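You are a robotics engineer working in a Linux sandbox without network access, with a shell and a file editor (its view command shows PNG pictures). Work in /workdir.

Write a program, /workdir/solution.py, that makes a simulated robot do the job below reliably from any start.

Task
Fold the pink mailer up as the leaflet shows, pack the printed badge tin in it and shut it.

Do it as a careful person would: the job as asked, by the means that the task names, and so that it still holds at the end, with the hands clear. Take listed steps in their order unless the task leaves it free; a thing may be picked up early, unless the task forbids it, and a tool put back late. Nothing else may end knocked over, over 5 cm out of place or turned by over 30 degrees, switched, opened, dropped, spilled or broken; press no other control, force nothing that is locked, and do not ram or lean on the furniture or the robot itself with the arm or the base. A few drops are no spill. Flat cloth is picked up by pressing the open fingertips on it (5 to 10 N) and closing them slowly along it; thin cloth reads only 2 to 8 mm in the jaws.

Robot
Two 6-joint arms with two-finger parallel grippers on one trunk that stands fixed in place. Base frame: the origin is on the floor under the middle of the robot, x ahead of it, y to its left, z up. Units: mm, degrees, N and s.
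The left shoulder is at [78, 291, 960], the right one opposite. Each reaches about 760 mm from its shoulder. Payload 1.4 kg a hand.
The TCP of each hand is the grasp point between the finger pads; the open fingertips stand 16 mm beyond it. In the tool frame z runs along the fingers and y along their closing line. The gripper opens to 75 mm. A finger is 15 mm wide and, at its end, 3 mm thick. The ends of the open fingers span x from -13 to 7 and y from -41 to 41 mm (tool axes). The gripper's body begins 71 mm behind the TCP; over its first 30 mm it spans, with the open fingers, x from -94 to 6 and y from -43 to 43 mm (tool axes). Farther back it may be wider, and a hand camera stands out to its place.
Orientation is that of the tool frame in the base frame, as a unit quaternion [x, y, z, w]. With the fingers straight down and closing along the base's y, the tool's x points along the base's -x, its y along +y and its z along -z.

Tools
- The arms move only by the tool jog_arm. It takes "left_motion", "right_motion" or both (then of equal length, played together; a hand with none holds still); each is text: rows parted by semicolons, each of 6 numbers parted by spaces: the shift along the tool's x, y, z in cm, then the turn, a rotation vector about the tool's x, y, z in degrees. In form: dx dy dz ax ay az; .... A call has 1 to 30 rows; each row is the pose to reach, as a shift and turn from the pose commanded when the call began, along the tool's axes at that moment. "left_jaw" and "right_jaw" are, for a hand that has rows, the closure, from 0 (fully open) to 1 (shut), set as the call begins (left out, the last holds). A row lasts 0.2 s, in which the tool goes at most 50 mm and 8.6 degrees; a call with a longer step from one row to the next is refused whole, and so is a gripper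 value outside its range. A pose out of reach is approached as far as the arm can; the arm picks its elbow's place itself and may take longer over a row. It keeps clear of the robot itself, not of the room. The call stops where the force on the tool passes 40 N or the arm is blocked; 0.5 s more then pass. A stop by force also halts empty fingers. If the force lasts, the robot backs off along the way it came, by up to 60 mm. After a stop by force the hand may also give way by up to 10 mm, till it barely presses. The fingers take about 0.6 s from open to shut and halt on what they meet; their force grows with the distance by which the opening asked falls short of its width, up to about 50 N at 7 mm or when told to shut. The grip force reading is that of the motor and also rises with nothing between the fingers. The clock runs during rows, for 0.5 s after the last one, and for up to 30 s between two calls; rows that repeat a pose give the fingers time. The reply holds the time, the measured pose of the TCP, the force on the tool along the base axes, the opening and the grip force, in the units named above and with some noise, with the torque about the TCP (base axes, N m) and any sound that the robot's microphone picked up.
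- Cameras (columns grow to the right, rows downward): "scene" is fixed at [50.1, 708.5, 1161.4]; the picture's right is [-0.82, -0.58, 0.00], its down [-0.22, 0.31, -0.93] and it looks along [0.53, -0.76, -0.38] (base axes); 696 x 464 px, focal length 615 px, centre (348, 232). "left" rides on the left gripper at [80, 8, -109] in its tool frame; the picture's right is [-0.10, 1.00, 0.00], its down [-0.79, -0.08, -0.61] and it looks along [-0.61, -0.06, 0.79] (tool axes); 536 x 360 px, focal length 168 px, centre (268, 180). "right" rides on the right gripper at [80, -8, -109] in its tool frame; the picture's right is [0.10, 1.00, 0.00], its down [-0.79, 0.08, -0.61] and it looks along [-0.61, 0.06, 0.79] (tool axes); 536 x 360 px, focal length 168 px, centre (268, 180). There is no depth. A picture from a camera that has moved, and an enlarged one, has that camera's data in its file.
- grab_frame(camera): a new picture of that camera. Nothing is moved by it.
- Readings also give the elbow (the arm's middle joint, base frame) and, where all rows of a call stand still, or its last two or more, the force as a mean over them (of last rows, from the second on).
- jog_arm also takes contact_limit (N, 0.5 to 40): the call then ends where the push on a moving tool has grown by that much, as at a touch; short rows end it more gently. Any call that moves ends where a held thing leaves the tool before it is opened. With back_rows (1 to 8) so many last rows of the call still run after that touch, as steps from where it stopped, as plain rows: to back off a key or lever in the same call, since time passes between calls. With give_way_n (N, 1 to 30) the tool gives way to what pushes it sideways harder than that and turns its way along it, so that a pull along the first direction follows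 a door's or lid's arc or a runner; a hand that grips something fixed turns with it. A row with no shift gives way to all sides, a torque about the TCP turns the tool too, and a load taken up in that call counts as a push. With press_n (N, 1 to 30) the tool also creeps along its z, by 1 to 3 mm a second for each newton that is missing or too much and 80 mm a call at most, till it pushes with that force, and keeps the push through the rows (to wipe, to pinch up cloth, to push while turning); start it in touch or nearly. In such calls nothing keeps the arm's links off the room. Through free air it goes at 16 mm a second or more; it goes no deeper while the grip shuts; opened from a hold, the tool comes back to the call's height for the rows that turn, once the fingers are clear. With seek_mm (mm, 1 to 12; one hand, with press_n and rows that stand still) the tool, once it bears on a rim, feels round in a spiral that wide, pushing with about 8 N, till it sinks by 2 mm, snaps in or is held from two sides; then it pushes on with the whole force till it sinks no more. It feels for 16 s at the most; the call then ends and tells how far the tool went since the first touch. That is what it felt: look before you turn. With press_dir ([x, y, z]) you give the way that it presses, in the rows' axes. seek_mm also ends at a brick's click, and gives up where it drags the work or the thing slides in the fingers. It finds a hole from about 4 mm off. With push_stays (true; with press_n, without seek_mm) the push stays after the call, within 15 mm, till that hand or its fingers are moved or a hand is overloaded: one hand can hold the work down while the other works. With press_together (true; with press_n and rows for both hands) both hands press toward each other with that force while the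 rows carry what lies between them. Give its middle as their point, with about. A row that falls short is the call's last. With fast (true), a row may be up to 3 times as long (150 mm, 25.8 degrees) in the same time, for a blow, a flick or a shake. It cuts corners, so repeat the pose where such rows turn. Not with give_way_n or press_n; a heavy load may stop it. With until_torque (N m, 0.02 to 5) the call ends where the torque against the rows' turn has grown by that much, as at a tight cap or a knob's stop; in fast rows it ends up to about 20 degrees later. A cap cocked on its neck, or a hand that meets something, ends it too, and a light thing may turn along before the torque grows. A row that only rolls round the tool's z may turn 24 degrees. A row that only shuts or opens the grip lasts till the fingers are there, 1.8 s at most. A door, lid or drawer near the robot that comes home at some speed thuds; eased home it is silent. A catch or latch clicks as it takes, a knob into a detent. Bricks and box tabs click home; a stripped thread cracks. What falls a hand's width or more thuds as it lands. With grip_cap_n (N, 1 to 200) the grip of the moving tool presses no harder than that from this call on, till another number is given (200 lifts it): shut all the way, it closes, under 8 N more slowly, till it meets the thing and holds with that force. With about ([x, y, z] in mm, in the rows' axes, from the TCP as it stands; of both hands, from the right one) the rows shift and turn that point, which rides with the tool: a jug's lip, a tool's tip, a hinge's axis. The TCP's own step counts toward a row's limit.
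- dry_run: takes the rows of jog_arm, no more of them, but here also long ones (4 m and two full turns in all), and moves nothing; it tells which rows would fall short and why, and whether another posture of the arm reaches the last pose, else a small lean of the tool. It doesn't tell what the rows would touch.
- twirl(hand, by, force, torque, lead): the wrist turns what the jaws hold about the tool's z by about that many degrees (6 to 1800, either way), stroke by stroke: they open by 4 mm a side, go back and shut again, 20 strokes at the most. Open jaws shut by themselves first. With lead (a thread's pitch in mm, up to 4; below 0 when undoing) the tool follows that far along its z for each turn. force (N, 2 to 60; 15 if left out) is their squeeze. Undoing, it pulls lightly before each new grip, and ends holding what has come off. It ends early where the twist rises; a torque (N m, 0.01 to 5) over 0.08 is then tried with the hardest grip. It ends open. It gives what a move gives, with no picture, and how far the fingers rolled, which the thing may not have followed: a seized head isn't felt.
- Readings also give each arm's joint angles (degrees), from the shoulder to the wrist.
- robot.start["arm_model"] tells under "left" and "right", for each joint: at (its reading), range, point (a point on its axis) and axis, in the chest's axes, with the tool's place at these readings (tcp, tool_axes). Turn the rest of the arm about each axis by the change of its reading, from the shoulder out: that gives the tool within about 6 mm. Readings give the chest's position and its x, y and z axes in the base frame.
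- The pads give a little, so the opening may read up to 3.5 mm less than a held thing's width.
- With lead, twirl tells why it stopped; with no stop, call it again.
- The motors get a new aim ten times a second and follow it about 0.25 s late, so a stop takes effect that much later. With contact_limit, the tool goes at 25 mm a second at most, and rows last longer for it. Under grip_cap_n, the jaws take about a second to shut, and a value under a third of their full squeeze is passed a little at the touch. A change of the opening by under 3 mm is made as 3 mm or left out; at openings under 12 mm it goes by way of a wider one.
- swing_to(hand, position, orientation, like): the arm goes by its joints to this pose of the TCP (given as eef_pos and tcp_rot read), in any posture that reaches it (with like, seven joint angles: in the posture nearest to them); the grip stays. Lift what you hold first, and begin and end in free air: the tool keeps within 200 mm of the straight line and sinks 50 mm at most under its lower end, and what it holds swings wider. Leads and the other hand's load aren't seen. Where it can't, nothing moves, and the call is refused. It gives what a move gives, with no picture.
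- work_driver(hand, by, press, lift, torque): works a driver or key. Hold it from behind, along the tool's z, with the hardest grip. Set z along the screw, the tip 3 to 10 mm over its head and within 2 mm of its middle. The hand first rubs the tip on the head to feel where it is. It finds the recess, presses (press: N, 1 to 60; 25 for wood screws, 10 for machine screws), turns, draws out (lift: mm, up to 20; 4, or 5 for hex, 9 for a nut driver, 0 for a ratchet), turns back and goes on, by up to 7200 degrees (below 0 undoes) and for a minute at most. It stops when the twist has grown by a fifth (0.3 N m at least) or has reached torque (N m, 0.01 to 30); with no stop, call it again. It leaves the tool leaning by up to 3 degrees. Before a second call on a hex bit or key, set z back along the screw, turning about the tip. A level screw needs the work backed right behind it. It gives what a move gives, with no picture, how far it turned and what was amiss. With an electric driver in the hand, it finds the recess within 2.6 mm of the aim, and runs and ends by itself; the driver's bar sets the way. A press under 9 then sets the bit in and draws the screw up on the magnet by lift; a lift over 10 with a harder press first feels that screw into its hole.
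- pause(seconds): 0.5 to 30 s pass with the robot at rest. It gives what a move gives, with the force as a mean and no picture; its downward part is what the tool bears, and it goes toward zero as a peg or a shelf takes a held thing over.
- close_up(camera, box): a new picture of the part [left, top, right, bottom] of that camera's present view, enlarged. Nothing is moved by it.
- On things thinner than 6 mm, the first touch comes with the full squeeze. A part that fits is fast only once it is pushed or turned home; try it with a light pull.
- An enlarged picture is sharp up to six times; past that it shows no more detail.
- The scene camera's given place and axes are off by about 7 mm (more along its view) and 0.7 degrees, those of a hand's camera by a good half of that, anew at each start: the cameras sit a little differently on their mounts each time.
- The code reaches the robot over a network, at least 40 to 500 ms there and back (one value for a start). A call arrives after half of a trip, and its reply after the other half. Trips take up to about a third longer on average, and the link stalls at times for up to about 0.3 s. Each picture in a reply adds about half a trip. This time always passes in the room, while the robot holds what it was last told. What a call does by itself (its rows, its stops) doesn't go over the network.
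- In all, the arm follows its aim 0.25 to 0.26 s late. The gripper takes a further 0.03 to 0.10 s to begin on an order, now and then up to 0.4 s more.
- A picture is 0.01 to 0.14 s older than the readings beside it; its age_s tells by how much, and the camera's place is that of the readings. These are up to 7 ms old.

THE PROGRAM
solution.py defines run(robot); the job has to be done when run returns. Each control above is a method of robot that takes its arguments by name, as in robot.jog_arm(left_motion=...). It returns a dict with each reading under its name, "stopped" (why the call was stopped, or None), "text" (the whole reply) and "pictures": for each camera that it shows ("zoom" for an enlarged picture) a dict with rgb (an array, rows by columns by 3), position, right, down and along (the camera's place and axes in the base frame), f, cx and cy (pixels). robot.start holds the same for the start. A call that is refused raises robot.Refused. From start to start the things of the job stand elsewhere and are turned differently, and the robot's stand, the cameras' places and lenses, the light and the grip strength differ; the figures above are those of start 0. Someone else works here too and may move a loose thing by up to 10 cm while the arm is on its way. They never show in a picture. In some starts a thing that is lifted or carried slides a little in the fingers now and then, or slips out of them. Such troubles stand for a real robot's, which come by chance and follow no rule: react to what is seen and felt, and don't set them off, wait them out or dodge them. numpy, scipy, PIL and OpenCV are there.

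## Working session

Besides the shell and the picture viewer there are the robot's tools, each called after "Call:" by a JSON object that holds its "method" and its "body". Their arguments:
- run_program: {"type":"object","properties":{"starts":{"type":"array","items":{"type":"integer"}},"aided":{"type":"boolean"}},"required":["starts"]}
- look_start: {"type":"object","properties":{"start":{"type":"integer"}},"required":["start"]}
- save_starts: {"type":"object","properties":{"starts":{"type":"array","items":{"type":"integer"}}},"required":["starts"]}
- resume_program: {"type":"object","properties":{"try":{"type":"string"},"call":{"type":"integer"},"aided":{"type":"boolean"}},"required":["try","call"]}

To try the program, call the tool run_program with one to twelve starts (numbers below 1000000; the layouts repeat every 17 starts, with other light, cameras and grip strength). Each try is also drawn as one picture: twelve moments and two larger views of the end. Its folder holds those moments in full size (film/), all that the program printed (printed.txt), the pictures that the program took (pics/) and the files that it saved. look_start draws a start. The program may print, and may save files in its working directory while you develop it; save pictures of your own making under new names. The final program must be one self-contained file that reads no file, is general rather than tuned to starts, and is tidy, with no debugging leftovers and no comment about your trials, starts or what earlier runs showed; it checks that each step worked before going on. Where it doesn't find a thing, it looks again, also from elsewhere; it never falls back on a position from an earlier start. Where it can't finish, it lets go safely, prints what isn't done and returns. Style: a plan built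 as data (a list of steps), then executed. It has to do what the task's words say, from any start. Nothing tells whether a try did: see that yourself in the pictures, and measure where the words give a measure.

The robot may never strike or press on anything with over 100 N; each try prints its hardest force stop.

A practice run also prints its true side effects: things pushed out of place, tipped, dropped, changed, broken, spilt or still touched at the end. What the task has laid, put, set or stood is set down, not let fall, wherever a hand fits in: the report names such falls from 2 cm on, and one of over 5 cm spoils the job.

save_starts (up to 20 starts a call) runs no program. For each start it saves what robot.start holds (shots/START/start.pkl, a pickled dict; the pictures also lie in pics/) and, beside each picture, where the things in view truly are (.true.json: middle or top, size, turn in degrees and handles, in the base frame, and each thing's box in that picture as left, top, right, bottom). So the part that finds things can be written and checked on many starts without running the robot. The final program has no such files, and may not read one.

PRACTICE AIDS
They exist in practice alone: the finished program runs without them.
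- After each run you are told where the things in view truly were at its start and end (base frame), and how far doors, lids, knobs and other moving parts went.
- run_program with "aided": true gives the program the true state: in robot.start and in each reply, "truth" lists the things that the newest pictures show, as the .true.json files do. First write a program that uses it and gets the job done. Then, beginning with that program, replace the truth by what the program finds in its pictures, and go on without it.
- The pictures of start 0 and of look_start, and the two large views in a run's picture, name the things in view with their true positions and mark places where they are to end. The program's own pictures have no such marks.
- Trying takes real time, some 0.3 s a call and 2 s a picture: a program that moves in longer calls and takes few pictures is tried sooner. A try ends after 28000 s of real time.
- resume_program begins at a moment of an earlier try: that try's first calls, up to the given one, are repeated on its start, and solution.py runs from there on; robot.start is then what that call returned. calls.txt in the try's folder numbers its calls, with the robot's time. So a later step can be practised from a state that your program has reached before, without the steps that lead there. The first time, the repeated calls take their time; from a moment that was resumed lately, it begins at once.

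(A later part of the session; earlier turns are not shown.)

View /workdir/tmp/t5.png

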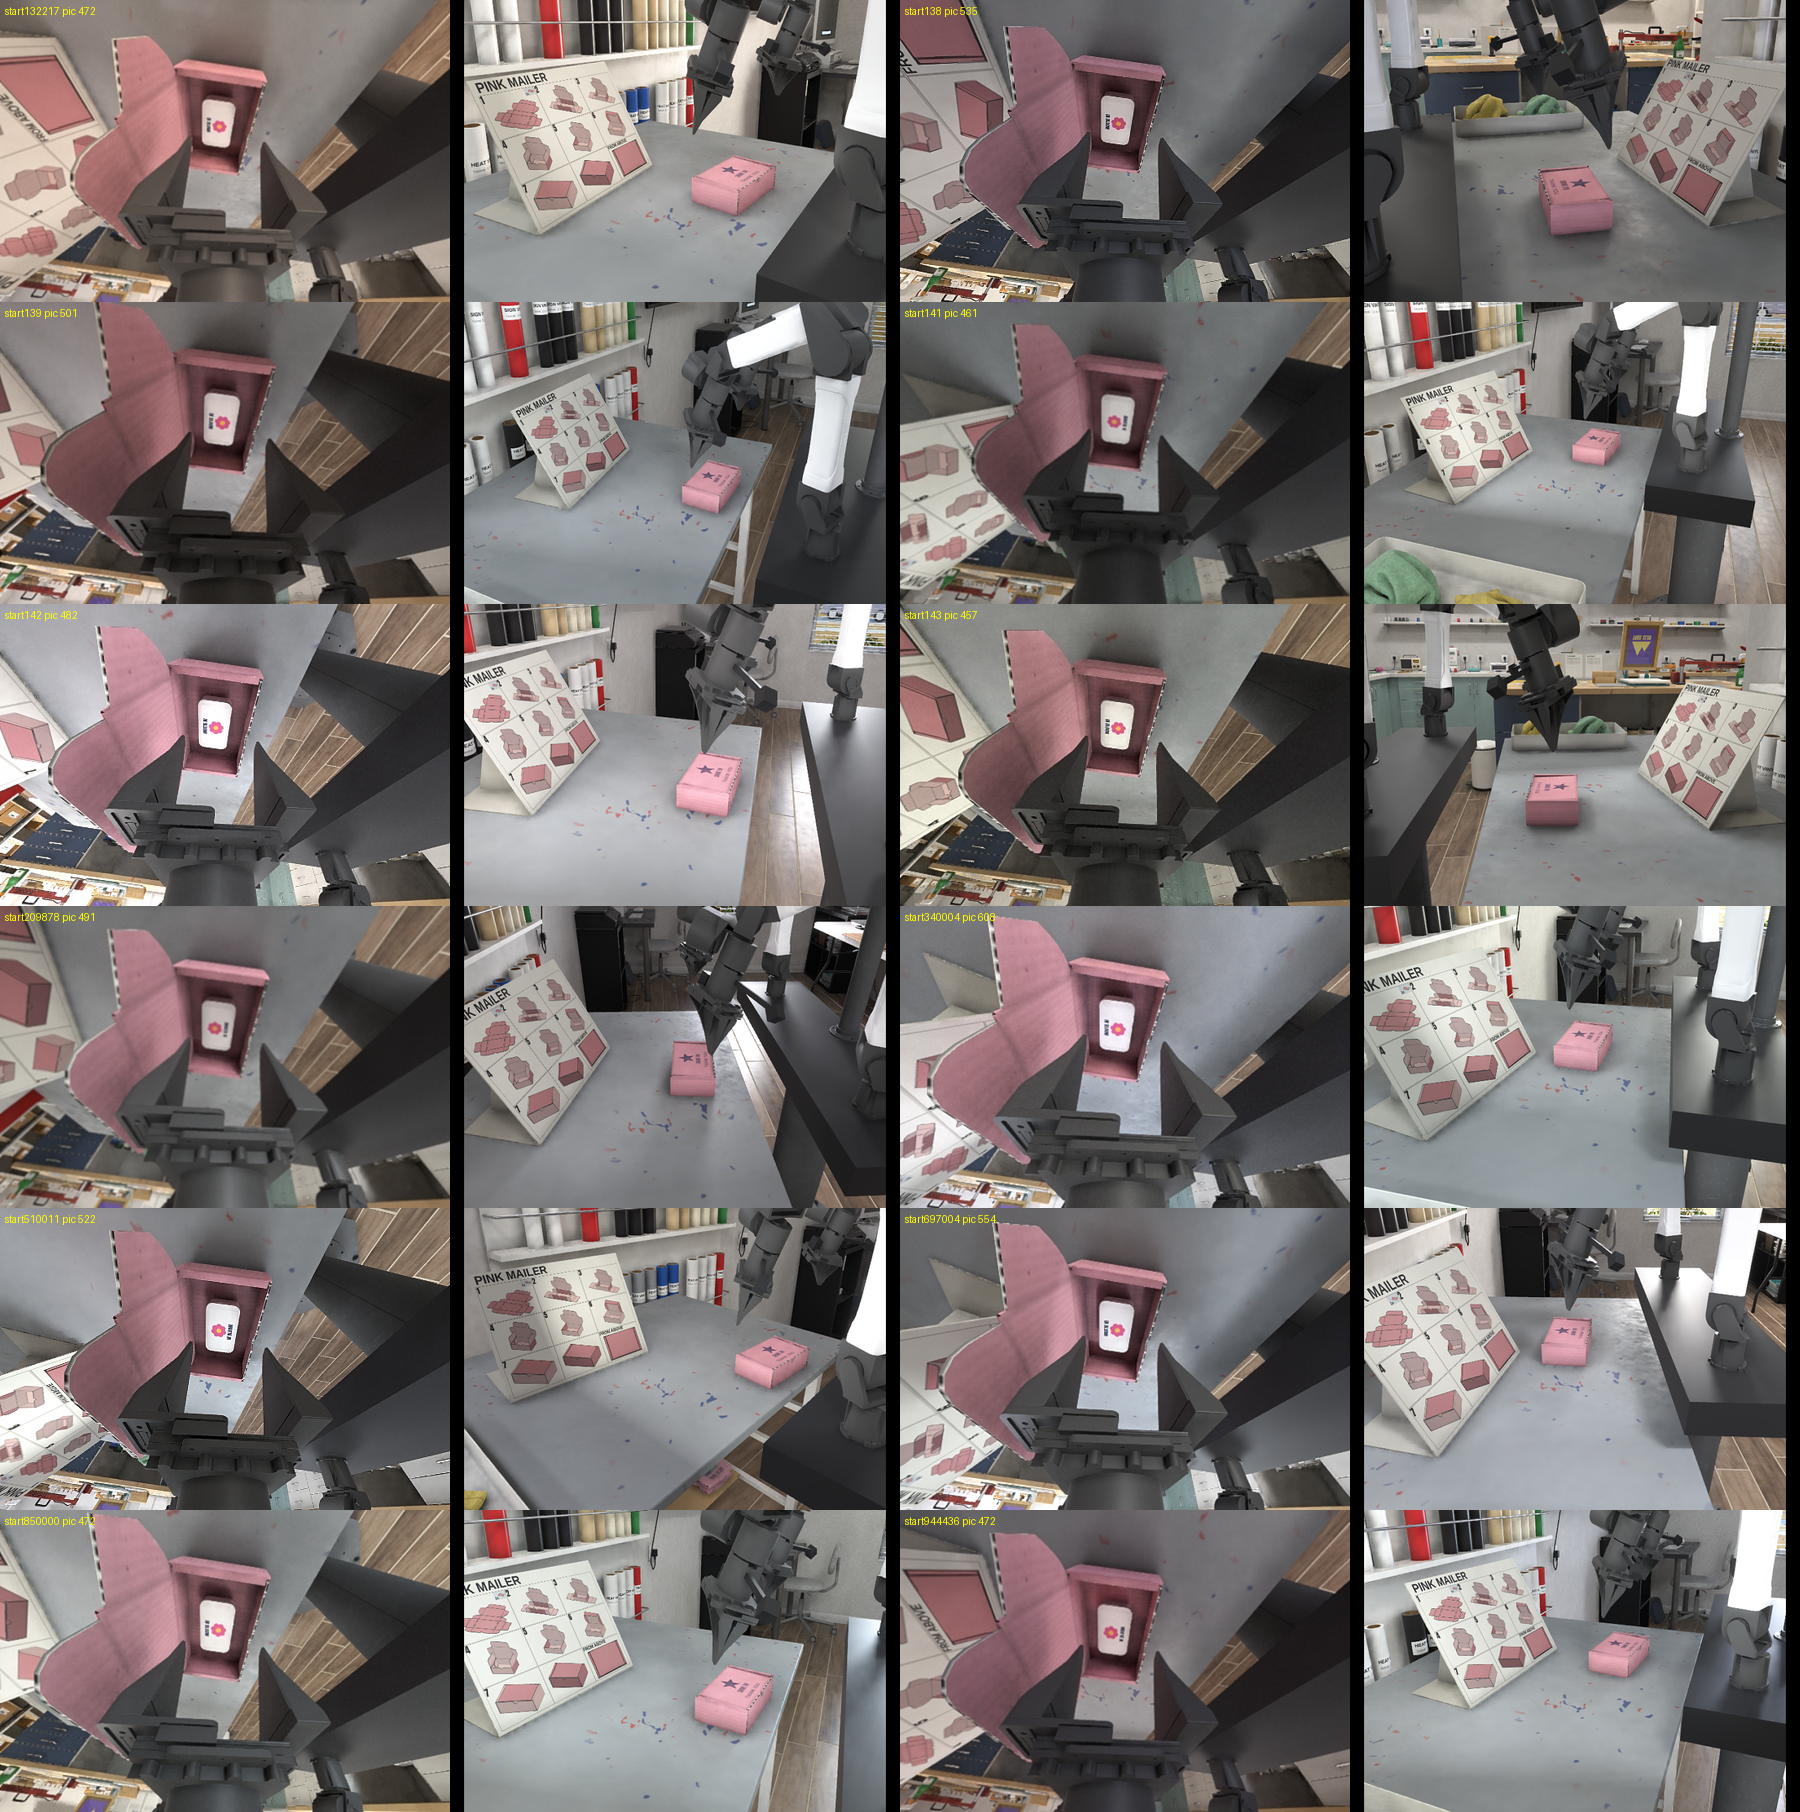

